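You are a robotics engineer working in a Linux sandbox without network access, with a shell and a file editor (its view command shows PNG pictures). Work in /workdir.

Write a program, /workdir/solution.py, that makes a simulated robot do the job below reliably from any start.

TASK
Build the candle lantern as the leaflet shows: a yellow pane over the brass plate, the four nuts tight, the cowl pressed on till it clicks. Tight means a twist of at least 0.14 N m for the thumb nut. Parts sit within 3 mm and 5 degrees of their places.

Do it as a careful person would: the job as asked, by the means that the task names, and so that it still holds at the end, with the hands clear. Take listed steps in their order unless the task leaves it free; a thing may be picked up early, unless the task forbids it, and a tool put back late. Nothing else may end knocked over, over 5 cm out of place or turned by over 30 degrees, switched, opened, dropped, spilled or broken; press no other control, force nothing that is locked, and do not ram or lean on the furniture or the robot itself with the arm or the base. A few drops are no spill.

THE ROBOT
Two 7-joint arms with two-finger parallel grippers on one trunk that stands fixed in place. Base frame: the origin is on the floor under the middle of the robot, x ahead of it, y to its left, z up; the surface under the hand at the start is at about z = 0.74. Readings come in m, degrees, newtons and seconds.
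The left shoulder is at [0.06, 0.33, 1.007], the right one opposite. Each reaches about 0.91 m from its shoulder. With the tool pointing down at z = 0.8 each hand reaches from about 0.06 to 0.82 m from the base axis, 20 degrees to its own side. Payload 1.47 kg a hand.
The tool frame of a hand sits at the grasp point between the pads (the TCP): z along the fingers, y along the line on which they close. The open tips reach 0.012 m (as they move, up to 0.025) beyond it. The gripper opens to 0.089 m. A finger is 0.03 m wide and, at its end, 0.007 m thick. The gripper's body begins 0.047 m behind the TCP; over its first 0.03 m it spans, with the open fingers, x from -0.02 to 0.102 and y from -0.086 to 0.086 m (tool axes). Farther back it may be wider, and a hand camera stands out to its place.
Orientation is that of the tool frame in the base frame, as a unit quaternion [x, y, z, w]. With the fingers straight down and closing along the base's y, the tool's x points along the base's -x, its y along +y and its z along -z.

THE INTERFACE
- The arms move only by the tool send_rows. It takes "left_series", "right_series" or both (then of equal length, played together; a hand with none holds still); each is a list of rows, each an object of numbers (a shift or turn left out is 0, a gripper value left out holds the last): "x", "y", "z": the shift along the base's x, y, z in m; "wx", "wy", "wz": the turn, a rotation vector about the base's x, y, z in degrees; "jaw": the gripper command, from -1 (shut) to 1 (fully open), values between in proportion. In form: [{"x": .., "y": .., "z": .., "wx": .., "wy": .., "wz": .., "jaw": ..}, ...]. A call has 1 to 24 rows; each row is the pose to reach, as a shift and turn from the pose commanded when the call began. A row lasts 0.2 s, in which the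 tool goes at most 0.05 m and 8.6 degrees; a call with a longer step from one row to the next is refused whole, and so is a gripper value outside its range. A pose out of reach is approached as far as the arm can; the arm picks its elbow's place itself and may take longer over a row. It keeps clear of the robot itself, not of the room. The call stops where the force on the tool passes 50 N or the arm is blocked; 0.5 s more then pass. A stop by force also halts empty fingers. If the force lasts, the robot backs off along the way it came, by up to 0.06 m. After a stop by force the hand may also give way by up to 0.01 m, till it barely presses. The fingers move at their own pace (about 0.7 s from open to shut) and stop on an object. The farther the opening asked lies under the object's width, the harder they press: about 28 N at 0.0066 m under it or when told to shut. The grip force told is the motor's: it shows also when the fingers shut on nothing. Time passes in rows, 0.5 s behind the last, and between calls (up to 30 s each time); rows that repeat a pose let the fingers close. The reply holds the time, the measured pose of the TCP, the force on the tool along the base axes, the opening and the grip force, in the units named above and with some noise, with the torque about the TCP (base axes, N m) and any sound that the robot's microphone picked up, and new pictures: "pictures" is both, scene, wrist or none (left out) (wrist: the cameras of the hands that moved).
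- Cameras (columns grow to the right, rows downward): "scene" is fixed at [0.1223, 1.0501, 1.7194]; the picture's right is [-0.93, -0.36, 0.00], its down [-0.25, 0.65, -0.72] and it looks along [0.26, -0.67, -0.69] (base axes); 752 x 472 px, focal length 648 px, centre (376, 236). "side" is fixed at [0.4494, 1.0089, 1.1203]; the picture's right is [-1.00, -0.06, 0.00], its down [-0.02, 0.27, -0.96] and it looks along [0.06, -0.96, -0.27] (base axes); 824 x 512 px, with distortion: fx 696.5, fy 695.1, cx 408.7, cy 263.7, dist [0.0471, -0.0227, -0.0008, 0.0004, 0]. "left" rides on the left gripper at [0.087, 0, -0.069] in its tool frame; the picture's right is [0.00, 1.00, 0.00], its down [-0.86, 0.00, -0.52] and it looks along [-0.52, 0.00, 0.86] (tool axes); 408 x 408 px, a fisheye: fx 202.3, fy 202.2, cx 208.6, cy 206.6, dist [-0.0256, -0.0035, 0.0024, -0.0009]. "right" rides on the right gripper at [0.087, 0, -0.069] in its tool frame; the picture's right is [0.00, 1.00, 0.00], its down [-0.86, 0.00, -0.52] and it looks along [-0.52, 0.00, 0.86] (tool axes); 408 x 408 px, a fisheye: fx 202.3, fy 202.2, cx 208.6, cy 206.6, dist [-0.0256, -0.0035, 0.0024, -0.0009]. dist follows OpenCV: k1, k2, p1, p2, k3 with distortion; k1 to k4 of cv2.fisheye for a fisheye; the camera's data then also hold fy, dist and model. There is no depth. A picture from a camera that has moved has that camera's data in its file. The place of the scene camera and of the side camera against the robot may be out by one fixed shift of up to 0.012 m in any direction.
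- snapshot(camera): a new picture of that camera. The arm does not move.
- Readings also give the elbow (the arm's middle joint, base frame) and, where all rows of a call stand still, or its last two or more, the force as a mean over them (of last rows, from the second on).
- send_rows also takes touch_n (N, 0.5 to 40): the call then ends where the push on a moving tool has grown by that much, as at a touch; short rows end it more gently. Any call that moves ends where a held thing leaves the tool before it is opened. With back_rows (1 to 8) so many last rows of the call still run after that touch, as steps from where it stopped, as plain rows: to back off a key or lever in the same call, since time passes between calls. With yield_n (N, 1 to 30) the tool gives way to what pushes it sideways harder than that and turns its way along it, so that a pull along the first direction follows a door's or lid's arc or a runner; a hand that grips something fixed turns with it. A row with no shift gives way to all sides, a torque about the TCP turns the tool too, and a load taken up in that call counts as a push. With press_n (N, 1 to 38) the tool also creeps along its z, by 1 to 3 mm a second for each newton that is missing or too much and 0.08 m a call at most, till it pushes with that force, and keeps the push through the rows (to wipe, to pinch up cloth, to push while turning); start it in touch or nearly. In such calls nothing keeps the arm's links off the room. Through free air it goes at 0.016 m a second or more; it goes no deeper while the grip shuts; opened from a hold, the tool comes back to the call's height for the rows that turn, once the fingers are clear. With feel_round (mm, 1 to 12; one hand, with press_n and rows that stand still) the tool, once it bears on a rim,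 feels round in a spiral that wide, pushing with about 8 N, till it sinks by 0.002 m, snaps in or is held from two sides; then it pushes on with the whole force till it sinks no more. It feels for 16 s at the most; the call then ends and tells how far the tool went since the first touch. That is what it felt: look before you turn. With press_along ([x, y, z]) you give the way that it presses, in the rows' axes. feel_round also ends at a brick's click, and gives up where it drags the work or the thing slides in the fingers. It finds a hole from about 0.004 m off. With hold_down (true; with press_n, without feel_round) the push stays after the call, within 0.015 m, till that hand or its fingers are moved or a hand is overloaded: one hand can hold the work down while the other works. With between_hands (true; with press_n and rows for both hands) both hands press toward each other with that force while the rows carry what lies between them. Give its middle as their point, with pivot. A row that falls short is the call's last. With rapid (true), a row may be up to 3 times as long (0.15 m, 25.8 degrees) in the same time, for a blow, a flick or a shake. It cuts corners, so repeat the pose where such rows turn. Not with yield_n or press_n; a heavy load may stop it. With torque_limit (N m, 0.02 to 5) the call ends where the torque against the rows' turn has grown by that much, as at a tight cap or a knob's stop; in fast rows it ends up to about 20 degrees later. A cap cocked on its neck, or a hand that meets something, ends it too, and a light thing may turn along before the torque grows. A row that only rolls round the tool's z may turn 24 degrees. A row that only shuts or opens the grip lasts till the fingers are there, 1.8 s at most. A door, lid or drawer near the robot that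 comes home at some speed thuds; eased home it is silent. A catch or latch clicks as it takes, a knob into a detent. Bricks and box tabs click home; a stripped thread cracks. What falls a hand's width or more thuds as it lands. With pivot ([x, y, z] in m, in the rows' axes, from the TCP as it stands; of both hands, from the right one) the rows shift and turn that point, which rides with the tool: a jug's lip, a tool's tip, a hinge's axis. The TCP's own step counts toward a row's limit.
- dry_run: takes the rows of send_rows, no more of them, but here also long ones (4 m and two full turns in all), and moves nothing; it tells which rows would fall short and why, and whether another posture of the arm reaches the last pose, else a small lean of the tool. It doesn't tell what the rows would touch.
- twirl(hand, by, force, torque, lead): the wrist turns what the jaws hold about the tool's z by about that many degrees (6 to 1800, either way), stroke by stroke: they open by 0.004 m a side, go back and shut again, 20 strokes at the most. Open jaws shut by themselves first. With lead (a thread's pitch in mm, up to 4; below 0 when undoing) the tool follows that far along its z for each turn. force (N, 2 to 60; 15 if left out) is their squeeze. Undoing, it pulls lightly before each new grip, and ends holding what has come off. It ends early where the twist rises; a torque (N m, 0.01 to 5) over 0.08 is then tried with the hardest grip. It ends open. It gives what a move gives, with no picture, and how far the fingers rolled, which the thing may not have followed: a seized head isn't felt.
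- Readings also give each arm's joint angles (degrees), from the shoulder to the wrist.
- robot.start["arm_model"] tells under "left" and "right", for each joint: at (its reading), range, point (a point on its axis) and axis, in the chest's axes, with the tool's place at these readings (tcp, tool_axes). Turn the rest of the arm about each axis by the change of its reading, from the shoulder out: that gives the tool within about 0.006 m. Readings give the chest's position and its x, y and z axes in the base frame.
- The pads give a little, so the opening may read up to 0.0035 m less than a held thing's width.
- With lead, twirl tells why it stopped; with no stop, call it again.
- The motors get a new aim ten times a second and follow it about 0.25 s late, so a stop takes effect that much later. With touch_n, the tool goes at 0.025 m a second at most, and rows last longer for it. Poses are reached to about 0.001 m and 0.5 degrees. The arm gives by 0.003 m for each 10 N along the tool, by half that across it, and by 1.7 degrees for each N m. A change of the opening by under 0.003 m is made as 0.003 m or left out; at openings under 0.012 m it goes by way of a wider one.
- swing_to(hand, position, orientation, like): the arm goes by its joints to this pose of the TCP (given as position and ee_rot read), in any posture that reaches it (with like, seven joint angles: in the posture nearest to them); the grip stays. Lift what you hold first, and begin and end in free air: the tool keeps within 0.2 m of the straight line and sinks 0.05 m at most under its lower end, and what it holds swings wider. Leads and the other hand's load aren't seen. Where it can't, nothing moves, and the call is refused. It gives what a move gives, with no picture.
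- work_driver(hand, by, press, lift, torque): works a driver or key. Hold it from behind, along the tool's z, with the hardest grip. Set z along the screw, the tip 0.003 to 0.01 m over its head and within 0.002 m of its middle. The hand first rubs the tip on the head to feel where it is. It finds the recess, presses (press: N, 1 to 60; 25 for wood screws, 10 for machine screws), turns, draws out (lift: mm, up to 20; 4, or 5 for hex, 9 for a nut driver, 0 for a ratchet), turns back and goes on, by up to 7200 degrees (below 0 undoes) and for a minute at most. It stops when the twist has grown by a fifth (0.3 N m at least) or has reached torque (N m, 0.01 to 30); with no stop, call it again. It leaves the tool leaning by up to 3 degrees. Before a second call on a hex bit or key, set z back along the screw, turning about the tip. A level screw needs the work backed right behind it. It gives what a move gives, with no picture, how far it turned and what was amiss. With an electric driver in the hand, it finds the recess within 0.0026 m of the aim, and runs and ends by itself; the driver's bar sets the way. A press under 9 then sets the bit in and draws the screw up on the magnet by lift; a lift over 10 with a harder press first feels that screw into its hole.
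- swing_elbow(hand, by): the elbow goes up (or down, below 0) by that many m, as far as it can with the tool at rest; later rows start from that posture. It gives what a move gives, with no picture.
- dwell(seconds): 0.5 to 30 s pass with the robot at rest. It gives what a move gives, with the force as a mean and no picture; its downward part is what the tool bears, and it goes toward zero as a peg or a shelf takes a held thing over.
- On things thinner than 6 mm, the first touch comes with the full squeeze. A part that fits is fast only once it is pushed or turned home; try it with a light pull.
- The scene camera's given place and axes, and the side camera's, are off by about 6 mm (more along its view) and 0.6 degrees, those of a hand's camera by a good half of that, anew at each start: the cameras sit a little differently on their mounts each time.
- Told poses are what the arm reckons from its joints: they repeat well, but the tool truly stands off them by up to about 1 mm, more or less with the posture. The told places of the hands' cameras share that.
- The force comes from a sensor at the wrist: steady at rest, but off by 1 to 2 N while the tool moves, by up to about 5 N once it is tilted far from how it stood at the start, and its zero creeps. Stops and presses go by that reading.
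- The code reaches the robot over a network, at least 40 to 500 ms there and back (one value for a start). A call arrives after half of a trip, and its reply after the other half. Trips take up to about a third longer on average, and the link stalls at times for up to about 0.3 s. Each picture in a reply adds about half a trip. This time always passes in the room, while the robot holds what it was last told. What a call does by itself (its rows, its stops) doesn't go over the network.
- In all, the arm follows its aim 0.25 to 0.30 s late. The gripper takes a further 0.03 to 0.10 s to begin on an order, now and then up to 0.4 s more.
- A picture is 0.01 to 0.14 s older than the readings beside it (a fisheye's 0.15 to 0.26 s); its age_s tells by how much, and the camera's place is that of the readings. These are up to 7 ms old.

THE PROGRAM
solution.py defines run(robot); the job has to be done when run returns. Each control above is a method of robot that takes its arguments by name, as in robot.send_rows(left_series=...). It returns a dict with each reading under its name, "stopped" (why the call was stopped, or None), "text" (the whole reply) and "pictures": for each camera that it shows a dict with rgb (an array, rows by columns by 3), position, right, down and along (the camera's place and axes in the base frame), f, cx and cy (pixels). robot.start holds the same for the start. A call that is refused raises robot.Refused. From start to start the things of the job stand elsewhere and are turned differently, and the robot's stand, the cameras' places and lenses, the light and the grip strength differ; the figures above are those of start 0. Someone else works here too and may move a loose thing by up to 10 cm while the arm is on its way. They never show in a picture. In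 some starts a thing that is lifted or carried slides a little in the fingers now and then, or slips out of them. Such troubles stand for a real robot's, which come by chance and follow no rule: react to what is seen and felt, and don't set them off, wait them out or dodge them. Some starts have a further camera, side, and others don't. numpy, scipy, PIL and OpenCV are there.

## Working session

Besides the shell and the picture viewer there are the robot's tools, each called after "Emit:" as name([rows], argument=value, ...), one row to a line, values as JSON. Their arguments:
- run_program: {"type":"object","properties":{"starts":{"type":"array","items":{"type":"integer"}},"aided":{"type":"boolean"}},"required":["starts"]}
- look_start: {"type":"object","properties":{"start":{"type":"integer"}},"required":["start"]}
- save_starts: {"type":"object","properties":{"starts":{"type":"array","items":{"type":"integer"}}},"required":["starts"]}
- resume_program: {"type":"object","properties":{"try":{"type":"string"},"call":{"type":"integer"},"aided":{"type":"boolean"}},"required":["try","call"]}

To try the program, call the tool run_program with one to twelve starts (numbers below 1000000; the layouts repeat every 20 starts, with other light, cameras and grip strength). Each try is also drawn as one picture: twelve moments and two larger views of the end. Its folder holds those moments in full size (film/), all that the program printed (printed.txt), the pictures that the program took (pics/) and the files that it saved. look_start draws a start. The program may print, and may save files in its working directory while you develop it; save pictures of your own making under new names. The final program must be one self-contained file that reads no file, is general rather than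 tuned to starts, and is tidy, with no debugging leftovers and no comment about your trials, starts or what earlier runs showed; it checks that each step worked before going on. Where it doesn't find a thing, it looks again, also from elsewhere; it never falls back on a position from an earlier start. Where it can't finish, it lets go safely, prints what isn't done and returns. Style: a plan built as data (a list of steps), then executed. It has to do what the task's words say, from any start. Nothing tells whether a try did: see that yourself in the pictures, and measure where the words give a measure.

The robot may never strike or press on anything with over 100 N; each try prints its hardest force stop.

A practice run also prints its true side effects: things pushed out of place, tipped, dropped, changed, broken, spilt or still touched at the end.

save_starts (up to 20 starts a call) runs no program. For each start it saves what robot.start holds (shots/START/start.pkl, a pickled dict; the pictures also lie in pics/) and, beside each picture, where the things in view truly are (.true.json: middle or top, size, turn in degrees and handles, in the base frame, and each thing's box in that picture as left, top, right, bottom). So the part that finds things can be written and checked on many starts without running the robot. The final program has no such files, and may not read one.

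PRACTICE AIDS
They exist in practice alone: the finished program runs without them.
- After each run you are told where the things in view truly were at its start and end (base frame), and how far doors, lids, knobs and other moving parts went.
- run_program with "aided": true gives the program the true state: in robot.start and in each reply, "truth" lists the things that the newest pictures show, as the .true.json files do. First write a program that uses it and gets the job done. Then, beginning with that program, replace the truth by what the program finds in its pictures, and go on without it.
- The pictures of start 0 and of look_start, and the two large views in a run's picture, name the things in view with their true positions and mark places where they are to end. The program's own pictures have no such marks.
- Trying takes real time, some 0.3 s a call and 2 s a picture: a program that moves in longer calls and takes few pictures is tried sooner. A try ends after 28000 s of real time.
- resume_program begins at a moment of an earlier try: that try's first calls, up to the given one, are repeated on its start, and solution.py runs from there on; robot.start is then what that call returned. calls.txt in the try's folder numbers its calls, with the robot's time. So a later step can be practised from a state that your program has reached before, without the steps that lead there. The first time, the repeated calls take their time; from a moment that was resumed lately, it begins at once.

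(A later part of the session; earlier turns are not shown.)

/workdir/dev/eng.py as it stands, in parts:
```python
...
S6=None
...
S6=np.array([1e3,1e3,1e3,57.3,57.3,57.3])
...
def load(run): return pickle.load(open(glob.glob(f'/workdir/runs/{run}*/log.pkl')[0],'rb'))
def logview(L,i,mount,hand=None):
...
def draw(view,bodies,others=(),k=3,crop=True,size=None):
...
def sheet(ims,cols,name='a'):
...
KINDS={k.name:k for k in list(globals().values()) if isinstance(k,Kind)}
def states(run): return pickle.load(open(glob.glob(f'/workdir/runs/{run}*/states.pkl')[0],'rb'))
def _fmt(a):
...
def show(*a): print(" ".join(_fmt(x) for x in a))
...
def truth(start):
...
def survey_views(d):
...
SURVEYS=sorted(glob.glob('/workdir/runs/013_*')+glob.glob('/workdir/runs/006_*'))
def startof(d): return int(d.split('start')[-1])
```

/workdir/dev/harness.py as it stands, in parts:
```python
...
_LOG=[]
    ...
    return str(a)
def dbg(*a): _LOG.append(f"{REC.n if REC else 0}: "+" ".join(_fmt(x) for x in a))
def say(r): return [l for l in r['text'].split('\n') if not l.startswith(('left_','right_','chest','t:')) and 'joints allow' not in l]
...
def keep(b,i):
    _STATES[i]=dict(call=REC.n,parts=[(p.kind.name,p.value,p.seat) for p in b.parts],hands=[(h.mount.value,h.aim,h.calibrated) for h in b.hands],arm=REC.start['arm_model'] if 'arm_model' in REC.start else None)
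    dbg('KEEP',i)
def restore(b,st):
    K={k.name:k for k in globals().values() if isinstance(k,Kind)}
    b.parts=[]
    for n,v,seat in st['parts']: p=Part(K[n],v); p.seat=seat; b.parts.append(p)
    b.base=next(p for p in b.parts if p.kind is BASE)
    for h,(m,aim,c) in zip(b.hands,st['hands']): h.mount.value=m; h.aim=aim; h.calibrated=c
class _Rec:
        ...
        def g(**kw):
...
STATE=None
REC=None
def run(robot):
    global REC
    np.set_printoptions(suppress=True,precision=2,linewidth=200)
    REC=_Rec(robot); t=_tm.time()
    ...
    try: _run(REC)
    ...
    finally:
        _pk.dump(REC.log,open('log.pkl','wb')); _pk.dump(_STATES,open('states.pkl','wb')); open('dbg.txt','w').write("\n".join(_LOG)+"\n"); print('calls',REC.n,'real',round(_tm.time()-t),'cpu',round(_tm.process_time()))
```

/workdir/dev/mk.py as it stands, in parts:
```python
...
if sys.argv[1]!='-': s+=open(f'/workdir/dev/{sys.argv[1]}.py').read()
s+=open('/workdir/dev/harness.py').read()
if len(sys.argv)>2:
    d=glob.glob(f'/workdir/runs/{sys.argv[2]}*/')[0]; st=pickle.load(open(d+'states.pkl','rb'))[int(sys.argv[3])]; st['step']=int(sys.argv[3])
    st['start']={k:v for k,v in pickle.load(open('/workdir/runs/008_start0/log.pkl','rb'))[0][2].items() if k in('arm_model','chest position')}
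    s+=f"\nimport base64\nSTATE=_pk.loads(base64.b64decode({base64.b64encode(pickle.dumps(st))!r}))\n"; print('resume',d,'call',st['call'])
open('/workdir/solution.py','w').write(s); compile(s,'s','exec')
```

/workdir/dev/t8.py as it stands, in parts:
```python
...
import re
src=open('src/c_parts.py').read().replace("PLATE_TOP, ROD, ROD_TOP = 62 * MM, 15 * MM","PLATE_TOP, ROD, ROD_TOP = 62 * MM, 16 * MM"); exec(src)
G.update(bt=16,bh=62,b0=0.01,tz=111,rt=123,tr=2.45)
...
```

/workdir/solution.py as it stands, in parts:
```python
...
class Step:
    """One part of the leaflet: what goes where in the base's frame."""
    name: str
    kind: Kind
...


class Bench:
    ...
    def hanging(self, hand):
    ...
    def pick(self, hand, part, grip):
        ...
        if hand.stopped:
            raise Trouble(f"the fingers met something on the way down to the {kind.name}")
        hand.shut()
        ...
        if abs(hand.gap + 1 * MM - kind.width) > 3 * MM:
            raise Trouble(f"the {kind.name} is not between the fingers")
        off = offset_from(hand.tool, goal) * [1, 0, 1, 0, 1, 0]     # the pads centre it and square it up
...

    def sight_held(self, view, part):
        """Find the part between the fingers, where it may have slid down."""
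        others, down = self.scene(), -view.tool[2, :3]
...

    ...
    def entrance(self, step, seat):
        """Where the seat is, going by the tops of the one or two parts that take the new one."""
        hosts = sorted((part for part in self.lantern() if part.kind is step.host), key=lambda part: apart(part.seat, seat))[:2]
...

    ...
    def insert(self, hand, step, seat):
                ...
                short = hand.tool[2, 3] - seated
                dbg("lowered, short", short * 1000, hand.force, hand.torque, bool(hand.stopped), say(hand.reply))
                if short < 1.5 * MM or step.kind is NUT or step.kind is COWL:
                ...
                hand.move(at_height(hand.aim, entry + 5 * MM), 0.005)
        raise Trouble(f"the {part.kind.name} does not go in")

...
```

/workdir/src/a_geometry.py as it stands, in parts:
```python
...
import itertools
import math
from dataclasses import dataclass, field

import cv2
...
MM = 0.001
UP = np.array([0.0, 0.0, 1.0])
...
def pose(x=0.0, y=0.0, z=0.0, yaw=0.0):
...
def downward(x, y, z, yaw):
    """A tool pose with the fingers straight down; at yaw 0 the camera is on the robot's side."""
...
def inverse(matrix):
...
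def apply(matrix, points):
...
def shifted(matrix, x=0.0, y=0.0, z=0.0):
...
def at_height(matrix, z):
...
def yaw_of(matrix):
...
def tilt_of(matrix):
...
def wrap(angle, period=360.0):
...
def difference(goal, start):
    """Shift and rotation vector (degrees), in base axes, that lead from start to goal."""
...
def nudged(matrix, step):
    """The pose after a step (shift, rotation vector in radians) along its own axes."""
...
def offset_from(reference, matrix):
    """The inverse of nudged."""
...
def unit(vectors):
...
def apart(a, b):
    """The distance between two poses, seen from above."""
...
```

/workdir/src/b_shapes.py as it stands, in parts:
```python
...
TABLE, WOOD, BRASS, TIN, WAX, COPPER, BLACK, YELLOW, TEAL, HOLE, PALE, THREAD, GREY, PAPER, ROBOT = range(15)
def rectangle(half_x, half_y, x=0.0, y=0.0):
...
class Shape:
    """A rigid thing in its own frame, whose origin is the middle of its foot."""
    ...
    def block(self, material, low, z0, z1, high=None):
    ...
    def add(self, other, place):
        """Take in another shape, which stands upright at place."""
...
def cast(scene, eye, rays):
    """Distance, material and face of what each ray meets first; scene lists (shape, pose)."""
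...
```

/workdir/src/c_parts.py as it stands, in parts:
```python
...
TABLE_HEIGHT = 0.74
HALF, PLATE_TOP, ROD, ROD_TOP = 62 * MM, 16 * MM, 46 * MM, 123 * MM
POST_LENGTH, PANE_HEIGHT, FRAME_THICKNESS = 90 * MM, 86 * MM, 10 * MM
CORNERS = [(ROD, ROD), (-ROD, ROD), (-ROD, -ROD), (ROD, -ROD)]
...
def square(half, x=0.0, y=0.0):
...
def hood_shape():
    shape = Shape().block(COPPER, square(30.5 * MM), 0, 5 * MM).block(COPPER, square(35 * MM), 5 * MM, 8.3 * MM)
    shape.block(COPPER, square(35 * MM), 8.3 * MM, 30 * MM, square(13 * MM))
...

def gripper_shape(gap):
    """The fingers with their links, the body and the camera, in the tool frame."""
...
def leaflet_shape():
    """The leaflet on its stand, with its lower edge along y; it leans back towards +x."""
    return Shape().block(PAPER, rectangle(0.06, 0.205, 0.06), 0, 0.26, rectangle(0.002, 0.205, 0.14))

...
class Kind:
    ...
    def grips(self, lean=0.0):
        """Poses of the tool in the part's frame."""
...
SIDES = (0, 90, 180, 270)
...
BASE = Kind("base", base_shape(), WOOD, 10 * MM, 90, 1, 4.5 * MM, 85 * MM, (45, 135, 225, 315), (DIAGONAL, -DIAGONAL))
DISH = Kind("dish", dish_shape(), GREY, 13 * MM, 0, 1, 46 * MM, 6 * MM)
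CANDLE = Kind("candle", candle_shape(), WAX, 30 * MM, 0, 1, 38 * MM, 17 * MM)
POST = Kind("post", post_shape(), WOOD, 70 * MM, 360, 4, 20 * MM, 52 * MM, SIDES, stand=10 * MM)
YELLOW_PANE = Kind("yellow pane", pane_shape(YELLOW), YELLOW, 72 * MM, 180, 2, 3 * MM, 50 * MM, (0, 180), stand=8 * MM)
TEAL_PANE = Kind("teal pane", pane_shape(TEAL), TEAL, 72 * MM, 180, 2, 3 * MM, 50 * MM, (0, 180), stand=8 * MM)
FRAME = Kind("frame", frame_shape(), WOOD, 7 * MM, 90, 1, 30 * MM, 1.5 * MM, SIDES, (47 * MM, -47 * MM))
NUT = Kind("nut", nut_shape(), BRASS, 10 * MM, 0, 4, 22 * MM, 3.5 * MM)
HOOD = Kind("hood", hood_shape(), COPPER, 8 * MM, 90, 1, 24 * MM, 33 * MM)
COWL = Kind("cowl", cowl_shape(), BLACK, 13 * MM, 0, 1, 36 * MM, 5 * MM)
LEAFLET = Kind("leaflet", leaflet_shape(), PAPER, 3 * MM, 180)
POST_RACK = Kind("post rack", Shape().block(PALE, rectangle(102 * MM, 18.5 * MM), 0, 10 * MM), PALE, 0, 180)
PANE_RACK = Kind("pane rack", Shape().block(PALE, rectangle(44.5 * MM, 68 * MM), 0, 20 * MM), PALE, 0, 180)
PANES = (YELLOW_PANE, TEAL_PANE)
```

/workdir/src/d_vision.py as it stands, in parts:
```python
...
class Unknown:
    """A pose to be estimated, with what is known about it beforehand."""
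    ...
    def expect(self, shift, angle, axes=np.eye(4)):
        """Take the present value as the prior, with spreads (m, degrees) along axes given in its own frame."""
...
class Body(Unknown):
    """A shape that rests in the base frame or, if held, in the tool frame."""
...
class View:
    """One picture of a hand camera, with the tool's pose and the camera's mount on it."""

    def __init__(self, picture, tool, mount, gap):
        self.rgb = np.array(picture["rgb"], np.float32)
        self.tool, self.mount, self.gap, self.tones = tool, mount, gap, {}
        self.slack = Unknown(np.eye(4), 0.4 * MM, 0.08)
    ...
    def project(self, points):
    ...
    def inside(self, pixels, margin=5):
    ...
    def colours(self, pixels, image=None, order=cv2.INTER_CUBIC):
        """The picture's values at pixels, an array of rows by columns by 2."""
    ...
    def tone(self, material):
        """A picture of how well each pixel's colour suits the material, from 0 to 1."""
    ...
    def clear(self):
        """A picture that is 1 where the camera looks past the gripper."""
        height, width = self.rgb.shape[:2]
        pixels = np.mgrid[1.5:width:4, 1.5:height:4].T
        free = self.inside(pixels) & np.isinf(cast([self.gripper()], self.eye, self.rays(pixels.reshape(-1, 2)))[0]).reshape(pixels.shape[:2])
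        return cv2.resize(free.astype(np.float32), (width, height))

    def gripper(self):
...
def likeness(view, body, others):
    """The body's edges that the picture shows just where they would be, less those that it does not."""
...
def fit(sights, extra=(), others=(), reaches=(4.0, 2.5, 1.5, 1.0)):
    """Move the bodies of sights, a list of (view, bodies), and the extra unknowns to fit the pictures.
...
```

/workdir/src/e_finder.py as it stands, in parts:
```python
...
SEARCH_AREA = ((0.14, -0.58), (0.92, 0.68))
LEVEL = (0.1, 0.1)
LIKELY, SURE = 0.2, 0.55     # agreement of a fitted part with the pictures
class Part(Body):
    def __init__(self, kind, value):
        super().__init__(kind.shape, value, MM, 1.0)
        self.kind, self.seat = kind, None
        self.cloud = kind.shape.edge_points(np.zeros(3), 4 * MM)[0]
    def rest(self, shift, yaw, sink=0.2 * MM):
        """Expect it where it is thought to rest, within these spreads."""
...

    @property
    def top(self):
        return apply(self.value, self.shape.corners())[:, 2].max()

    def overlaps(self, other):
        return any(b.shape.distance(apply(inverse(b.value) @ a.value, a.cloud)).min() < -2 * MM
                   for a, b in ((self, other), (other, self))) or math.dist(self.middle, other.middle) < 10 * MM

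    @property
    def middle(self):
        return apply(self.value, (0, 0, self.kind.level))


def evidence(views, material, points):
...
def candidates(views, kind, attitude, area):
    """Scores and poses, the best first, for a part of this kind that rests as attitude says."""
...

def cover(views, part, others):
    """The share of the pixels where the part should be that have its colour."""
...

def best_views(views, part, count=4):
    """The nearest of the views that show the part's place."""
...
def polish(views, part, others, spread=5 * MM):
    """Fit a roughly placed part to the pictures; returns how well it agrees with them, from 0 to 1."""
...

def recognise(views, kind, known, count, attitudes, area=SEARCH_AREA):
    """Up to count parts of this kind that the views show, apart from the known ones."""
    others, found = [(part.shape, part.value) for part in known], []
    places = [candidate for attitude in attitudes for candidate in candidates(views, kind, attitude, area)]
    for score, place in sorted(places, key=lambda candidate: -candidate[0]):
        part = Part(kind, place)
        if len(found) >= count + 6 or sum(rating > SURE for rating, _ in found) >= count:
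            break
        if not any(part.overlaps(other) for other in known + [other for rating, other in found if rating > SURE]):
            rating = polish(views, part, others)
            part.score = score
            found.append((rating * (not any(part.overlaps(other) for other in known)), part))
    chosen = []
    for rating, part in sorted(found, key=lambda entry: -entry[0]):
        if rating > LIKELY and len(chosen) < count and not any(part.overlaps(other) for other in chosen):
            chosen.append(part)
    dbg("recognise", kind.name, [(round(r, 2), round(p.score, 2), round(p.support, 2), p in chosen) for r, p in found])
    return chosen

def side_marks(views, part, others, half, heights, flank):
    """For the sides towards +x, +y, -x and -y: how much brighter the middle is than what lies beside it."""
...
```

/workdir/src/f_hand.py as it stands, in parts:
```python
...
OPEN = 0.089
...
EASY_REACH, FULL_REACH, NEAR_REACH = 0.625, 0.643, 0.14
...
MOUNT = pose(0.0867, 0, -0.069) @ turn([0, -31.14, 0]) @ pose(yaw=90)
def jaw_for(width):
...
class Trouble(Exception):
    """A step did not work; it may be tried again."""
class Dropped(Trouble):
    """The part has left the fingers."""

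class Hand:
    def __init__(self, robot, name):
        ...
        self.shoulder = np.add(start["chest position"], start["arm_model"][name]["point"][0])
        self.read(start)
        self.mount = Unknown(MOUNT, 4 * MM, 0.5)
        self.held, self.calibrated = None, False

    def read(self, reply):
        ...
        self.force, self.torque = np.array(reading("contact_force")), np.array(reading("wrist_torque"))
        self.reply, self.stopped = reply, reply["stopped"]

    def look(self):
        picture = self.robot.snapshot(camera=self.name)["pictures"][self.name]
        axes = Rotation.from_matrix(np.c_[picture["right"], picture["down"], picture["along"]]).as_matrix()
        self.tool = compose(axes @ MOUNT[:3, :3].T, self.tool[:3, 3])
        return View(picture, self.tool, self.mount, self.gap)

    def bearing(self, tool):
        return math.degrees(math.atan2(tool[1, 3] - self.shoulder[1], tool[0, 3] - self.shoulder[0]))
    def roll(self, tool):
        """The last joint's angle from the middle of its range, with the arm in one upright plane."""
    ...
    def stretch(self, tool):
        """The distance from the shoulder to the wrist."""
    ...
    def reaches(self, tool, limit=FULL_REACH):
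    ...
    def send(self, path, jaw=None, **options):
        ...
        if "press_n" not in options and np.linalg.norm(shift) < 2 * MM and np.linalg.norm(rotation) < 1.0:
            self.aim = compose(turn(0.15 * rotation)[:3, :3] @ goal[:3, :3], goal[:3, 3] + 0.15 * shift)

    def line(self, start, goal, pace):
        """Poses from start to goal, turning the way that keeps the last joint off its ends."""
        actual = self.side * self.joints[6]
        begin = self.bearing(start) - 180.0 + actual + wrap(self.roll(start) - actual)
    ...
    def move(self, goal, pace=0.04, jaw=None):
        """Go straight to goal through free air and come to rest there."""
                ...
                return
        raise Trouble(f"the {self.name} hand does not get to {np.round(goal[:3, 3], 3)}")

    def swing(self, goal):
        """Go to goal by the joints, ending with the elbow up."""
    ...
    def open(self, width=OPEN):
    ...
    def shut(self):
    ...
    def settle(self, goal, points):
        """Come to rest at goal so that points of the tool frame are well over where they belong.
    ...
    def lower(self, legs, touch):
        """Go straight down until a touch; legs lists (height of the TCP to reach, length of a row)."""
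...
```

```bash
cd /workdir; python - <<'EOF'
s=open('src/e_finder.py').read()
a=s.index("def side_marks")
s=s[:a]+'''def marks(views, part, others, patch, normal):
    """How far the middle of a patch stands out from its two flanks, on the sides towards +x, +y, -x and -y.

    The patch has rows of three points on the +x side. Also returns how well each side was seen.
    """
    contrasts, weights = np.zeros((2, 4, len(views)))
    for side, (index, view) in itertools.product(range(4), enumerate(views)):
        face = part.value @ pose(yaw=SIDES[side])
        points = apply(face, patch)
        pixels, rays = view.project(points), (points - view.eye).reshape(-1, 3)
        distance = np.linalg.norm(rays, axis=1)
        seen = cast([view.gripper(), *others], view.eye, unit(rays))[0] > distance
        seen = (seen.reshape(-1, 3) & view.inside(pixels)).all(1)
        facing = -unit(rays[1]) @ face[:3, :3] @ normal
        if facing > 0.15 and seen.any():
            light = np.log(view.colours(pixels)[seen].sum(2).clip(1))
            contrasts[side, index] = np.median(np.median(np.c_[light[:, 1:2] - light[:, ::2], np.zeros(len(light))], 1))
            weights[side, index] = seen.mean() * facing ** 2 * (0.3 / distance.mean()) ** 4
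    return contrasts, weights


def groove_scores(views, post, others):
    """For each quarter turn of the post, how strongly the pictures show its grooves there."""
    flanks = (-5.5 * MM, 0, 5.5 * MM)
    patches = [([[(9.5 * MM, y, z * MM) for y in flanks] for z in range(20, 86, 8)], (1, 0, 0)),
               ([[(7.5 * MM, y, POST_LENGTH) for y in flanks]], UP)]
    contrasts, weights = np.concatenate([marks(views, post, others, *patch) for patch in patches], 2)
    sides = ((np.minimum(np.abs(contrasts), 0.25) - 0.06) * weights).sum(1)
    return sides + np.roll(sides, -1)


def plate_scores(views, base, others):
    """For each side of the base, how strongly the pictures show the brass plate there (below 0: not there)."""
    patch = [[(HALF + MM, (y + flank) * MM, z * MM) for flank in (-32, 0, 32)] for y in (-10, 0, 10) for z in (6, 9)]
    contrasts, weights = marks(views, base, [*others, (base.shape, base.value)], patch, (1, 0, 0))
    return ((np.clip(contrasts, 0, 0.4) - 0.15) * weights).sum(1)
'''
s=s.replace('''            rating = polish(views, part, others)
            part.score = score
''','''            rating = polish(views, part, others) * min(1.0, score / 0.5)
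            part.score = score
''')
open('src/e_finder.py','w').write(s)
EOF
cat > dev/t17.py <<'EOF'
exec(open('/workdir/dev/eng.py').read())
LOG=[]
def dbg(*a): LOG.append(a)
ims=[]
for d in SURVEYS[int(sys.argv[1])::2]:
    V,M=survey_views(d); T=truth(startof(d)); t=time.time(); LOG.clear()
    known=[Part(LEAFLET,candidates(V,LEAFLET,pose(z=TABLE_HEIGHT),SEARCH_AREA)[0][1])]
    def bundle(P,reaches):
        for p in P: p.rest(4*MM,5)
        fit([(v,P) for v in V],[v.slack for v in V]+list(M.values()),[(known[0].shape,known[0].value)],reaches)
    P=[]
    for k in (BASE,FRAME,HOOD,CANDLE):
        P+=[p for p in (Part(k,pl) for _,pl in candidates(V,k,pose(z=TABLE_HEIGHT),SEARCH_AREA)[:8]) if not any(p.overlaps(o) for o in known+P)][:1]
    bundle(P,(8,6,4,2.5,1.5))
    for k in (BASE,FRAME,HOOD,CANDLE,POST,TEAL_PANE,YELLOW_PANE,DISH,COWL,NUT): known+=recognise(V,k,known,k.count,[pose(z=TABLE_HEIGHT+k.stand)])
    bundle(known[1:],(3,1.5))
    sc=lambda p:[(q.shape,q.value) for q in known if q is not p]
    s=''
    for k,v in T:
        p=min([p for p in known if p.kind is k],key=lambda p:apart(p.value,v),default=None)
        if p is None or apart(p.value,v)>3*MM or abs(wrap(yaw_of(p.value)-yaw_of(v),90 if k is POST else k.period or 1))>2.5: s+=f' MISS {k.name} {p and p.value[:2,3]}'; continue
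        if k is BASE: p.value=p.value@pose(yaw=90*round(wrap(yaw_of(v)-yaw_of(p.value))/90)); s+=f' B{plate_scores(V,p,sc(p))}'
        if k is POST: p.value=p.value@pose(yaw=90*round(wrap(yaw_of(v)-yaw_of(p.value))/90)); g=groove_scores(V,p,sc(p)); s+=f' P{g[0]-g[1:].max():.2f}'
    print(d[-2:],len(known),s,round(time.time()-t))
    print('   ',' | '.join(a[1][:3]+' '+' '.join(f"{r*100:.0f}{'' if c else 'x'}" for r,_,_,c in a[2] if r>0.15) for a in LOG))
    pickle.dump([(p.kind.name,p.value) for p in known],open(f'/workdir/dev/found_{startof(d)}.pkl','wb'))
    v=min(V,key=lambda v:math.dist(v.project(known[0].middle),(204,170))); ims.append(draw(v,known,k=1,crop=False))
sheet(ims,4,'a'+sys.argv[1])
EOF
export OMP_NUM_THREADS=1 OPENBLAS_NUM_THREADS=1; (python dev/t17.py 0 > /tmp/o0 2>&1 &  python dev/t17.py 1 > /tmp/o1 2>&1; wait); cat /tmp/o0 /tmp/o1 | cut -c1-260
```

```text
t1 19  B[ 0.    0.   -0.01  0.05] P0.40 P0.50 P0.49 P0.24 11
    bas 68 | fra 86 | hoo 85 | can 88 | pos 68 17x 71 65 72 | tea 29 16x 39 | yel 63 44x 27x 58 | dis 45 23x 25x 24x 22x | cow 58 | nut 57 58 60 61
14 19  B[ 0.    0.   -0.01  0.04] P0.05 P0.10 P0.20 P0.23 11
    bas 78 | fra 84 | hoo 71 | can 80 | pos 66 65 65 59 | tea 48x 36x 48 30x 36 24x 18x | yel 49x 49 22x 49 16x 35x 25x 41x | dis 62 | cow 61 | nut 70 67 51 48
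t3 19  B[-0.01 -0.02 -0.    0.  ] P0.19 P0.31 P0.54 P0.83 10
    bas 83 | fra 88 | hoo 85 | can 89 | pos 68 71 73 73 | tea 58 40 57x | yel 67 44 43x 65x | dis 62 | cow 66 | nut 67 55 54 51
20 19  B[-0.02 -0.   -0.02  0.03] P0.06 P0.37 P0.44 P0.39 12
    bas 81 | fra 87 | hoo 82 | can 89 | pos 65 63 68 67 | tea 40x 40 37 | yel 52 18x 51x 19x 47 18x | dis 53 36x 17x | cow 65 | nut 62 70 57 61
24 19  B[-0.01 -0.02 -0.    0.01] P0.19 P0.37 P0.19 P0.41 12
    bas 78 | fra 91 | hoo 71 | can 89 | pos 70 70 69 70 | tea 31 43 17x 18x 25x | yel 46 63 34x 25x 32x 24x | dis 53 20x 19x | cow 70 | nut 64 67 55 57
26 19  B[-0.02 -0.01 -0.    0.01] P0.29 P0.46 P0.20 P0.55 12
    bas 81 | fra 89 | hoo 71 | can 87 | pos 65 64 61 67 | tea 51 35 24x 30x | yel 51x 56 21x 51 18x 19x | dis 57 | cow 63 | nut 69 67 63 60
29 19  B[ 0.    0.   -0.02  0.05] P0.25 P0.32 P0.26 P0.38 13
    bas 73 | fra 90 | hoo 83 | can 89 | pos 73 69 69 70 | tea 56x 35 31x 33x 56 | yel 57 34x 49 47x 21x 17x 19x | dis 57 | cow 72 | nut 61 72 63 56
32 19  B[-0.02 -0.01  0.    0.02] P0.59 P0.45 P0.45 P0.47 13
    bas 77 | fra 92 | hoo 79 | can 79 | pos 72 66 71 71 | tea 43 28x 45 | yel 39 47 19x 17x | dis 66 | cow 65 | nut 77 70 69 67
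10 19  B[-0.02 -0.    0.    0.01] MISS dish [0.87 0.03] P0.57 MISS yellow pane [0.53 0.37] P0.56 P0.48 P0.44 11
    bas 71 | fra 82 | hoo 77 | can 86 | pos 62 61 69 69 | tea 68 30 35x 63x | yel 57 35 35x 35x 21x | dis 42x 45 39x | cow 62 | nut 59 66 63 62
17 19  B[-0.02 -0.02 -0.01  0.  ] P0.06 P0.35 P0.61 P0.41 11
    bas 76 | fra 85 | hoo 80 | can 88 | pos 59 61 64 59 | tea 38 37 | yel 35 49 16x 18x | dis 65 | cow 64 | nut 65 52 58 53
t8 19  B[-0.   -0.01 -0.    0.02] MISS dish [ 0.88 -0.26] P0.41 P0.60 P0.93 P1.06 12
    bas 72 | fra 84 | hoo 83 | can 86 | pos 32x 64 65 30x 64 69 | tea 63 33 35x 46x 25x 20x 19x | yel 51 59 30x 25x 19x 20x 19x | dis 37x 51 26x 20x | cow 50 | nut 57 60 63 48
22 18  B[-0.   -0.01 -0.02  0.01] P0.48 P0.46 P0.46 MISS yellow pane [0.47 0.32] P0.46 12
    bas 76 | fra 91 | hoo 92 | can 86 | pos 64 61 73 67 | tea 32 39 24x 24x 28x 20x | yel 59 56x | dis 53 24x 27x 24x 33x | cow 67 | nut 75 66 65 45
25 19  B[-0.01 -0.01 -0.01  0.01] P0.43 P0.05 P0.68 P0.26 12
    bas 80 | fra 89 | hoo 84 | can 88 | pos 67 60 71 64 | tea 57 36 31x 38x 33x | yel 47 47 23x 35x 20x | dis 68 | cow 69 | nut 68 64 57 54
27 19  B[-0.01 -0.02 -0.02  0.  ] P0.53 P0.64 P0.61 P0.80 12
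    bas 75 | fra 85 | hoo 67 | can 81 | pos 69 68 66 62 | tea 49 38 23x 20x | yel 57 54 22x 26x 20x | dis 66 | cow 63 | nut 62 60 58 55
31 19  B[-0.01 -0.03  0.    0.03] P0.42 P0.41 P0.44 P0.48 13
    bas 84 | fra 88 | hoo 72 | can 90 | pos 67 74 70 70 | tea 65 47 35x 21x 19x 27x | yel 50 28x 27x 61 | dis 62 | cow 74 | nut 70 58 53 74
33 19  B[-0.01 -0.01 -0.    0.02] P0.00 P0.40 P0.31 P0.37 13
    bas 79 | fra 91 | hoo 82 | can 88 | pos 71 65 66 67 | tea 29 40 26x 29x 37x | yel 43 42x 41 | dis 50 20x 47x 22x | cow 63 | nut 60 59 65 60
```

```bash
cd /workdir; python - <<'EOF'
s=open('src/c_parts.py').read()
s=s.replace("Shape().block(PAPER, rectangle(0.06, 0.205, 0.06), 0, 0.26, rectangle(0.002, 0.205, 0.14))","Shape().block(PAPER, rectangle(0.12, 0.205, 0.12), 0, 0.26, rectangle(0.05, 0.205, 0.19))")
s=s.replace('''"""The leaflet on its stand, with its lower edge along y; it leans back towards +x."""''','''"""The leaflet and the room behind it; its lower edge runs along y, and it leans back towards +x."""''')
s=s.replace('''    shape = Shape().block(COPPER, square(30.5 * MM), 0, 5 * MM).block(COPPER, square(35 * MM), 5 * MM, 8.3 * MM)''','''    shape = Shape().block(COPPER, square(30.5 * MM), 0, 6 * MM).block(COPPER, square(35 * MM), 6 * MM, 8.3 * MM)''')
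s=s.replace("def gripper_shape(gap):","@functools.lru_cache(64)\ndef gripper_shape(gap):")
open('src/c_parts.py','w').write(s)

s=open('src/d_vision.py').read()
s=s.replace("def __init__(self, picture, tool, mount, gap):","def __init__(self, picture, tool, mount, gap, load=()):")
s=s.replace("self.tool, self.mount, self.gap, self.tones = tool, mount, gap, {}","self.tool, self.mount, self.gap, self.load, self.tones = tool, mount, gap, list(load), {}")
s=s.replace('''"""A picture that is 1 where the camera looks past the gripper."""''','''"""A picture that is 1 where the camera looks past the gripper and its load."""''')
s=s.replace('''        free = self.inside(pixels) & np.isinf(cast([self.gripper()], self.eye, self.rays(pixels.reshape(-1, 2)))[0]).reshape(pixels.shape[:2])
''','''        depth = cast([self.gripper(), *self.load], self.eye, self.rays(pixels.reshape(-1, 2)))[0]
        free = self.inside(pixels) & np.isinf(depth).reshape(pixels.shape[:2])
''')
open('src/d_vision.py','w').write(s)

s=open('src/e_finder.py').read()
a=s.index("def cover("); b=s.index("def best_views")
s=s[:a]+'''def pixels_over(view, points, count=30):
    """A grid of pixels over the picture of points."""
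    outline = view.project(points)
    return np.stack(np.meshgrid(*np.linspace(outline.min(0), outline.max(0), count).T), -1).reshape(-1, 2)


def tones_on(view, part, others, pixels):
    """How well those of pixels that should show the part's colour do so."""
    rays = view.rays(pixels)
    depth, material, _ = cast([(part.shape, part.place(view))], view.eye, rays)
    seen = view.inside(pixels) & (material == part.kind.colour) & (depth < cast([view.gripper(), *others], view.eye, rays)[0])
    return view.colours(pixels[None], view.tone(part.kind.colour), cv2.INTER_LINEAR)[0, seen]


def cover(views, part, others):
    """The share of the pixels where the part should be that have its colour."""
    tones = [tones_on(view, part, others, pixels_over(view, apply(part.place(view), part.shape.corners()))) for view in views]
    return float(np.concatenate([np.zeros(1), *tones]).mean())


'''+s[b:]
a=s.index("def recognise("); b=s.index("def marks(")
s=s[:a]+'''def recognise(views, kind, known, count, attitudes, area=SEARCH_AREA):
    """Up to count parts of this kind that the views show, apart from the known ones."""
    others, found, doubtful = scene_of(known), [], []
    places = [candidate for attitude in attitudes for candidate in candidates(views, kind, attitude, area)]
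    for score, place in sorted(places, key=lambda candidate: -candidate[0]):
        part = Part(kind, place)
        if len(found) < count and len(doubtful) < 8 and not part.overlaps(known + found):
            part.rating = polish(views, part, others) * min(1.0, score / 0.5)
            (found if part.rating > SURE and not part.overlaps(known + found) else doubtful).append(part)
    for part in sorted(doubtful, key=lambda part: -part.rating):
        if len(found) < count and part.rating > LIKELY and not part.overlaps(known + found):
            found.append(part)
    dbg("recognise", kind.name, *[f"{p.rating:.2f}{'' if p in found else 'x'}" for p in dict.fromkeys(found + doubtful)])
    return found


'''+s[b:]
s=s.replace('''    def overlaps(self, other):
        return any(b.shape.distance(apply(inverse(b.value) @ a.value, a.cloud)).min() < -2 * MM
                   for a, b in ((self, other), (other, self))) or math.dist(self.middle, other.middle) < 10 * MM

    @property
    def middle(self):
        return apply(self.value, (0, 0, self.kind.level))
''','''    @property
    def middle(self):
        return apply(self.value, (0, 0, self.kind.level))

    def overlaps(self, parts):
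        return any(a.shape.distance(apply(inverse(a.value) @ b.value, b.cloud)).min() < -2 * MM
                   or math.dist(a.middle, b.middle) < 15 * MM
                   for other in parts for a, b in ((self, other), (other, self)))


def scene_of(parts):
    return [(part.shape, part.value) for part in parts]
''')
s=s.replace("self.kind, self.seat = kind, None","self.kind, self.seat, self.grasp, self.rating = kind, None, None, 0.0")
open('src/e_finder.py','w').write(s)

s=open('src/f_hand.py').read()
s=s.replace("self.held, self.calibrated = None, False","self.held, self.heard = None, []")
s=s.replace('''        self.read(start)
        self.mount = Unknown(MOUNT, 4 * MM, 0.5)
        self.held, self.heard = None, []
''','''        self.mount = Unknown(MOUNT, 4 * MM, 0.4)
        self.held, self.heard = None, ""
        self.read(start)
''')
s=s.replace('''        self.reply, self.stopped = reply, reply["stopped"]
''','''        self.reply, self.stopped = reply, reply["stopped"]
        self.heard += str(reply.get("heard", ""))
        if reply.get("heard"): dbg("heard", reply["heard"])
''')
s=s.replace("return View(picture, self.tool, self.mount, self.gap)","""load = [(self.held.shape, self.tool @ self.held.value)] if self.held else []
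        return View(picture, self.tool, self.mount, self.gap, load)""")
s=s.replace('''0.15 * shift)
''','''0.15 * shift)
        if self.held and (self.gap < 0.5 * self.held.kind.width or re.search("held|slip", self.stopped or "")):
            dbg("DROP", self.held.kind.name, self.stopped, self.gap, self.tool[:3, 3], say(self.reply))
            raise Dropped(f"the {self.held.kind.name} slipped out of the fingers")
''')
s=s.replace('''raise Trouble(f"the {self.name} hand does not get to''','''raise OutOfReach(f"the {self.name} hand does not get to''')
s=s.replace('''class Hand:''','''class OutOfReach(Trouble):
    """The arm falls short of a pose."""


class Hand:''')
open('src/f_hand.py','w').write(s)
s=open('src/a_geometry.py').read()
s=s.replace("import math\n","import math\nimport re\n")
open('src/a_geometry.py','w').write(s)
EOF
cat > src/g_bench.py <<'EOF'


# ---------------------------------------------------------------------------
# The bench: what is where, moving over it, and looking
# ---------------------------------------------------------------------------

PARK = (0.36, 0.56, 1.05)
SURVEY = {"left": [(0.36, 0.44, -45), (0.54, 0.42, -135), (0.54, 0.20, 135), (0.36, 0.24, 45)],
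          "right": [(0.36, -0.38, 45), (0.54, -0.36, 135), (0.54, -0.14, -135), (0.36, -0.12, -45)]}
SURVEY_HEIGHT = 1.0
KIT = (BASE, FRAME, HOOD, CANDLE, POST, TEAL_PANE, YELLOW_PANE, DISH, COWL, NUT)
ON_TABLE = pose(z=TABLE_HEIGHT)


def area_around(point, radius):
    return np.maximum(point[:2] - radius, SEARCH_AREA[0]), np.minimum(point[:2] + radius, SEARCH_AREA[1])


def attitudes(kind):
    """The ways in which a part may rest."""
    return [ON_TABLE] + [shifted(ON_TABLE, z=kind.stand)] * (kind.stand > 0)


class Bench:
    def __init__(self, robot):
        self.robot = robot
        self.hands = [Hand(robot, "left"), Hand(robot, "right")]
        self.parts, self.base, self.overview = [], None, []

    def standing(self, *without):
        return [part for part in self.parts if not part.held and part not in without]

    def lantern(self):
        return [part for part in self.parts if part.seat is not None]

    def loose(self, *kinds):
        return [part for part in self.standing() if part.kind in kinds and part.seat is None]

    def scene(self, *without):
        return scene_of(self.standing(*without))

    # Moving

    def clearance(self, tool, gap, *without):
        """The room between the gripper and the table or the things on it, up to 30 mm."""
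        gripper = gripper_shape(gap)
        corners = apply(tool, gripper.corners())
        room = [0.03, 20 * (corners[:, 2].min() - TABLE_HEIGHT)]
        for part in self.standing(*without):
            if part.kind is LEAFLET:
                room.append(part.shape.distance(apply(inverse(part.value), corners)).min() - 8 * MM)
            elif apart(part.value, tool) < 0.3:
                local = apply(inverse(tool) @ part.value, part.cloud)
                room.append(gripper.distance(local[np.hypot(local[:, 0], local[:, 1]) < 0.14]).min(initial=1.0))
        return min(room)

    def travel_height(self, below=0.025):
        """The height of the TCP at which what hangs this far below it clears everything."""
        tops = [part.top for part in self.standing() if part.kind is not LEAFLET]
        return max(tops + [TABLE_HEIGHT + 0.1]) + 0.03 + below

    def cost(self, hand, tool, gap, below, *without):
        """How awkward it is to come down to this pose; infinite if it cannot be done."""
        above = at_height(tool, max(tool[2, 3], self.travel_height(below)))
        if not (hand.reaches(tool) and hand.reaches(above)):
            return math.inf
        room = min(self.clearance(at_height(tool, z), gap, *without) for z in np.linspace(tool[2, 3], above[2, 3], 3))
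        if room < MM:
            return math.inf
        roll = abs(hand.roll(tool)) / 120
        return 0.01 / room + 0.2 * roll + roll ** 4 + max(0.0, hand.stretch(above) - 0.6) / 0.02

    def rise(self, hand):
        height = self.travel_height(hand.hanging())
        if hand.tool[2, 3] < height - 3 * MM:
            hand.move(at_height(hand.aim, height))

    def travel(self, hand, goal, jaw=None):
        """Bring the hand to where it is over goal and clear of everything, with the other hand out of the way."""
        for other in self.hands:
            if other is not hand:
                self.park(other)
        self.rise(hand)
        hand.move(at_height(goal, max(self.travel_height(hand.hanging(goal)), goal[2, 3])), jaw=jaw)

    def park(self, hand):
        goal = downward(PARK[0], hand.side * PARK[1], PARK[2], 180)
        if apart(hand.tool, goal) > 0.02:
            self.rise(hand)
            hand.move(goal)

    # Looking

    def survey(self):
        """Pictures of the whole table, from both hands."""
        views = []
        for hand in self.hands:
            for x, y, yaw in SURVEY[hand.name]:
                self.travel(hand, downward(x, y, SURVEY_HEIGHT, yaw))
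                views.append(hand.look())
        self.overview = views
        return views

    def look_from(self, spot, bearing, distance):
        """A picture of spot from this side of it, as a list that is empty if no hand gets there."""
        eye = spot[:2] + distance * pose(yaw=bearing)[:2, 0]
        hands = [hand for hand in self.hands if hand.held] or sorted(self.hands, key=lambda hand: math.dist(hand.tool[:2, 3], eye))
        for hand, swivel in itertools.product(hands, (0, 35, -35)):
            tool = downward(*eye, self.travel_height(hand.hanging()), bearing + 180 + swivel) @ pose(-MOUNT[0, 3])
            if hand.reaches(tool, EASY_REACH) and self.clearance(tool, OPEN) > 0.02:
                self.travel(hand, tool)
                return [hand.look()]
        return []

    def look_around(self, spot, distance=0.14):
        return [view for bearing in (180, 270, 0, 90) for view in self.look_from(spot, bearing, distance)]

    def refine(self, views, parts, extra=(), reaches=(5.0, 3.0, 1.5, 1.0)):
        unknowns = [view.slack for view in views] + list(extra)
        fit([(view, parts) for view in views], unknowns, self.scene(*parts), reaches)

    def find_kit(self):
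        """Find every part, and with their help how the cameras sit on the hands."""
        for hand in reversed(self.hands):
            hand.swing(downward(PARK[0], hand.side * 0.44, PARK[2], 180))
        views, mounts = self.survey(), [hand.mount for hand in self.hands]
        self.parts = [Part(LEAFLET, place) for _, place in candidates(views, LEAFLET, ON_TABLE, SEARCH_AREA)[:1]]
        large = []
        for kind in KIT[:4]:
            likely = (Part(kind, place) for _, place in candidates(views, kind, ON_TABLE, SEARCH_AREA))
            large += itertools.islice((part for part in likely if not part.overlaps(self.parts + large)), 1)
        for part in large:
            part.rest(4 * MM, 5)
        self.refine(views, large, mounts, (8.0, 6.0, 4.0, 2.5, 1.5))
        self.find_missing(views, SEARCH_AREA)
        for part in self.loose(*KIT):
            part.rest(4 * MM, 5)
        self.refine(views, self.loose(*KIT), mounts, (3.0, 1.5, 1.0))
        dbg("mounts", *[offset_from(MOUNT, mount.value) * S6 for mount in mounts])
        for bearing in (180, 270, 0, 90):
            if self.missing():
                views = views + [view for y in (0.4, 0.05, -0.3) for view in self.look_from(np.array([0.46, y]), bearing, 0.12)]
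                self.find_missing(views, SEARCH_AREA)
        if self.missing():
            raise Trouble("not found: " + ", ".join(kind.name for kind in self.missing()))
        self.base = self.loose(BASE)[0]
        self.base.seat = np.eye(4)
        self.place_racks()
        for post in self.loose(POST):
            self.find_grooves(views, post)

    def missing(self):
        return [kind for kind in KIT if sum(part.kind is kind for part in self.parts) < kind.count]

    def find_missing(self, views, area):
        for kind in self.missing():
            count = kind.count - sum(part.kind is kind for part in self.parts)
            self.parts += recognise(views, kind, self.standing(), count, attitudes(kind), area)

    def place_racks(self):
        """The racks are under the posts and the panes."""
        for rack, kinds, across in ((POST_RACK, (POST,), 0), (PANE_RACK, PANES, 90)):
            spots = np.array([part.value[:2, 3] for part in self.loose(*kinds)])
            along = np.linalg.svd(spots - spots.mean(0))[2][0]
            yaw = math.degrees(math.atan2(along[1], along[0])) + across
            self.parts.append(Part(rack, pose(*spots.mean(0), TABLE_HEIGHT, yaw)))

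    def find_grooves(self, views, post):
        """Turn the post's frame to where the pictures show its grooves; returns how clearly they do."""
        scores = groove_scores(views, post, self.scene(post))
        post.value = post.value @ pose(yaw=SIDES[scores.argmax()])
        dbg("grooves", scores)
        return np.diff(np.sort(scores))[-1]

    def find_plate(self, views):
        """Turn the base's frame so that the brass plate is on its -y side, or opposite, which serves as well."""
        tried = set()
        while True:
            scores = plate_scores(views, self.base, self.scene(self.base))
            on_x, on_y = scores[::2].max(), scores[1::2].max()
            dbg("plate", scores * 100)
            if abs(on_x - on_y) > 0.02 and (max(on_x, on_y) > 0.015 or min(on_x, on_y) < -0.015):
                break
            if len(tried) == 4:
                raise Trouble("the brass plate is not to be seen")
            side = max(set(range(4)) - tried, key=lambda side: scores[side])
            tried.add(side)
            views = views + self.look_from(self.base.middle, yaw_of(self.base.value) + SIDES[side], HALF + 0.14)
        if on_x > on_y:
            self.move_lantern(self.base.value @ pose(yaw=90))

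    def move_lantern(self, place):
        for part in self.lantern():
            part.value = place @ part.seat

    def sight_lantern(self, views):
        """Follow the lantern as a whole, then let each of its parts settle; returns whether it is there."""
        parts, back = self.lantern(), inverse(self.base.value)
        shape = Shape()
        for part in parts:
            shape.add(part.shape, back @ part.value)
        whole = Body(shape, self.base.value, (3 * MM, 3 * MM, 0.2 * MM), (*LEVEL, 3))
        others, slacks = self.scene(*parts) + views[-1].load, [view.slack for view in views]
        fit([(view, [whole]) for view in views], slacks, others, (6.0, 4.0, 2.5, 1.5))
        if whole.support < 0.5:
            dbg("LANTERN LOST", whole)
            return False
        self.move_lantern(shifted(pose(yaw=yaw_of(whole.value)), *whole.value[:2, 3], TABLE_HEIGHT))
        for part in parts:
            part.value = whole.value @ part.seat
            play, tilt, twist = (0.05, 0.02, 0.05) if part is self.base else (0.5, 0.35, 1.5) if part.kind is POST else (0.7, 0.05, 0.7)
            part.expect(np.array([play, play, 0.3]) * MM, (tilt, tilt, twist if part.kind.period else 0.01))
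        fit([(view, parts) for view in views], slacks, others, (2.0, 1.5, 1.0))
        dbg("lantern", self.base, round(whole.support, 2))
        return True

    def seek_lantern(self):
        """Find the lantern again after it has been moved."""
        slab = next((part for part in self.lantern() if part.kind is FRAME), self.base)
        for distance in (0.14, 0.22):
            old, views = self.base.value, self.look_around(self.base.middle, distance)
            attitude, area = shifted(ON_TABLE, z=slab.seat[2, 3]), area_around(self.base.middle, distance + 0.1)
            for _, place in candidates(views, slab.kind, attitude, area)[:4]:
                yaw = yaw_of(old) + wrap(yaw_of(place) - yaw_of(old), 90)
                self.move_lantern(pose(*place[:2, 3], TABLE_HEIGHT, yaw))
                if self.sight_lantern(views):
                    return self.find_plate(views)
            self.move_lantern(old)
        raise Trouble("the lantern is not to be found")

    def seek(self, spot):
        """Bring what is known about the loose parts up to date, first near spot and then all over the table."""
        for area in (area_around(spot, 0.18), SEARCH_AREA):
            views = self.survey() if area is SEARCH_AREA else self.look_around(spot)
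            if np.all((area[0] < self.base.middle[:2]) & (self.base.middle[:2] < area[1])) and not self.sight_lantern(views):
                self.seek_lantern()
            for part in self.loose(*KIT):
                if np.all((area[0] < part.middle[:2]) & (part.middle[:2] < area[1])) and len(best_views(views, part)) > 1:
                    if polish(views, part, self.scene(part), 3 * MM) < LIKELY:
                        dbg("gone", part)
                        self.parts.remove(part)
            self.find_missing(views, area)
            for post in self.loose(POST):
                if len(best_views(views, post)) > 1:
                    self.find_grooves(views, post)
            if not self.missing():
                return
EOF
cat > src/h_builder.py <<'EOF'


# ---------------------------------------------------------------------------
# Handling the parts
# ---------------------------------------------------------------------------

TOUCH = 3.5
ROOM = 16 * MM          # how much wider the fingers open to pass a part
HOPS = [pose(x * MM, y * MM, 0, yaw) for x, y, yaw in
        [(0, 0, 0), (0, 0.8, 0), (0, -0.8, 0), (0, 0, 1), (0, 0, -1), (0.8, 0, 0), (-0.8, 0, 0)]]
LEAD, TWIST = 0.8, 0.2  # of a nut: mm for each turn, and N m


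@dataclass
class Step:
    """One part of the leaflet: what goes where in the base's frame."""
    name: str
    kind: Kind
    seat: np.ndarray
    entry: float            # the height of its foot where it first meets the lantern
    host: Kind = BASE       # the sort of part that takes it
    proud: float = 0.0      # how far above its seat it comes to rest if it is only set on
    finish: object = None   # what brings it home from there

    def seats(self):
        return [self.seat @ pose(yaw=yaw) for yaw in np.arange(0, 360, self.kind.period or 30)]


@dataclass
class Way:
    """How a part gets from where it is to a place."""
    cost: float
    hand: Hand = None
    grip: np.ndarray = None
    index: int = 0


class Builder(Bench):
    def __init__(self, robot):
        super().__init__(robot)
        self.barred = []    # poses that an arm has turned out not to reach

    # Choosing

    def ways(self, part, places, leans=(0,), hands=None):
        """The best way to take the part to one of places."""
        kind, best = part.kind, Way(math.inf)
        for hand in hands or self.hands:
            placing = {}
            for grip in (grip for lean in leans for grip in kind.grips(lean)):
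                tool = part.value @ grip
                if any(other is hand and np.allclose(tool, barred, atol=0.1) for other, barred in self.barred):
                    continue
                cost = self.cost(hand, tool, kind.width + ROOM, grip[2, 3], part) + (180 - tilt_of(tool)) / 10
                for index, place in enumerate(places if cost < best.cost else []):
                    key = (np.round(place @ grip, 4) + 0.0).tobytes()
                    if key not in placing:
                        placing[key] = self.cost(hand, place @ grip, kind.width + 10 * MM, grip[2, 3], part)
                    if cost + placing[key] < best.cost:
                        best = Way(cost + placing[key], hand, grip, index)
        return best

    def free_spots(self, part):
        """Places on the table for the part, those with the most room and nearest to it first."""
        spots = np.mgrid[0.30:0.61:0.02, -0.24:0.45:0.02].reshape(2, -1).T
        radius = np.hypot(*part.cloud[:, :2].T).max() * (0.85 if part.kind.period == 90 else 1.0)
        things = np.vstack([apply(other.value, other.cloud[other.cloud[:, 2] < 0.1][::3])[:, :2] for other in self.standing(part)])
        room = np.array([np.linalg.norm(things - spot, axis=1).min() for spot in spots]) - radius
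        rating = np.minimum(room, 0.06) - 0.05 * np.linalg.norm(spots - part.middle[:2], axis=1)
        return [pose(*spots[i], TABLE_HEIGHT) for i in np.argsort(-rating) if room[i] > 0.015]

    # Picking up and putting down

    def sight_loose(self, views, part, spread):
        """Fit the part to pictures taken on the way to it; returns whether it is there."""
        before = part.value
        part.rest(spread, spread / MM, 0.5 * MM)
        self.refine(views, [part], reaches=(7.0, 4.0, 2.5, 1.5, 1.0))
        share = cover(views[-1:], part, self.scene(part))
        dbg("sight", part, round(share, 2), (part.value - before)[:3, 3] * 1000)
        if part.support < 0.45 or share < 0.3:
            part.value = before
            return False
        return True

    def pick(self, hand, part, grip):
        kind = part.kind
        self.travel(hand, part.value @ grip @ pose(0, 0.04), jaw=jaw_for(kind.width + ROOM))
        views = [hand.look()]
        if not self.sight_loose(views, part, 4 * MM):
            raise Moved(f"the {kind.name} is not where it was")
        goal = part.value @ grip
        self.travel(hand, goal)
        hand.lower([(goal[2, 3] + kind.height - kind.tips + 0.02, 0.01)], TOUCH)
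        views.append(hand.look())
        if not self.sight_loose(views if kind not in PANES else views[1:], part, 0.2 * MM if kind in PANES else 2 * MM):
            raise Moved(f"the {kind.name} is not where it was")
        if kind is POST:
            before = part.value
            self.find_grooves(self.overview + views, part)
            if not np.allclose(part.value, before):
                raise Trouble("the post's grooves face another way")
        goal = part.value @ grip
        hand.move(at_height(goal, hand.aim[2, 3] - 8 * MM), 0.01)
        hand.lower([(goal[2, 3], 0.01)], TOUCH)
        if hand.tool[2, 3] > goal[2, 3] + 2 * MM:
            raise Moved(f"the fingers met something on the way down to the {kind.name}")
        hand.shut()
        dbg("shut", hand.gap, hand.force)
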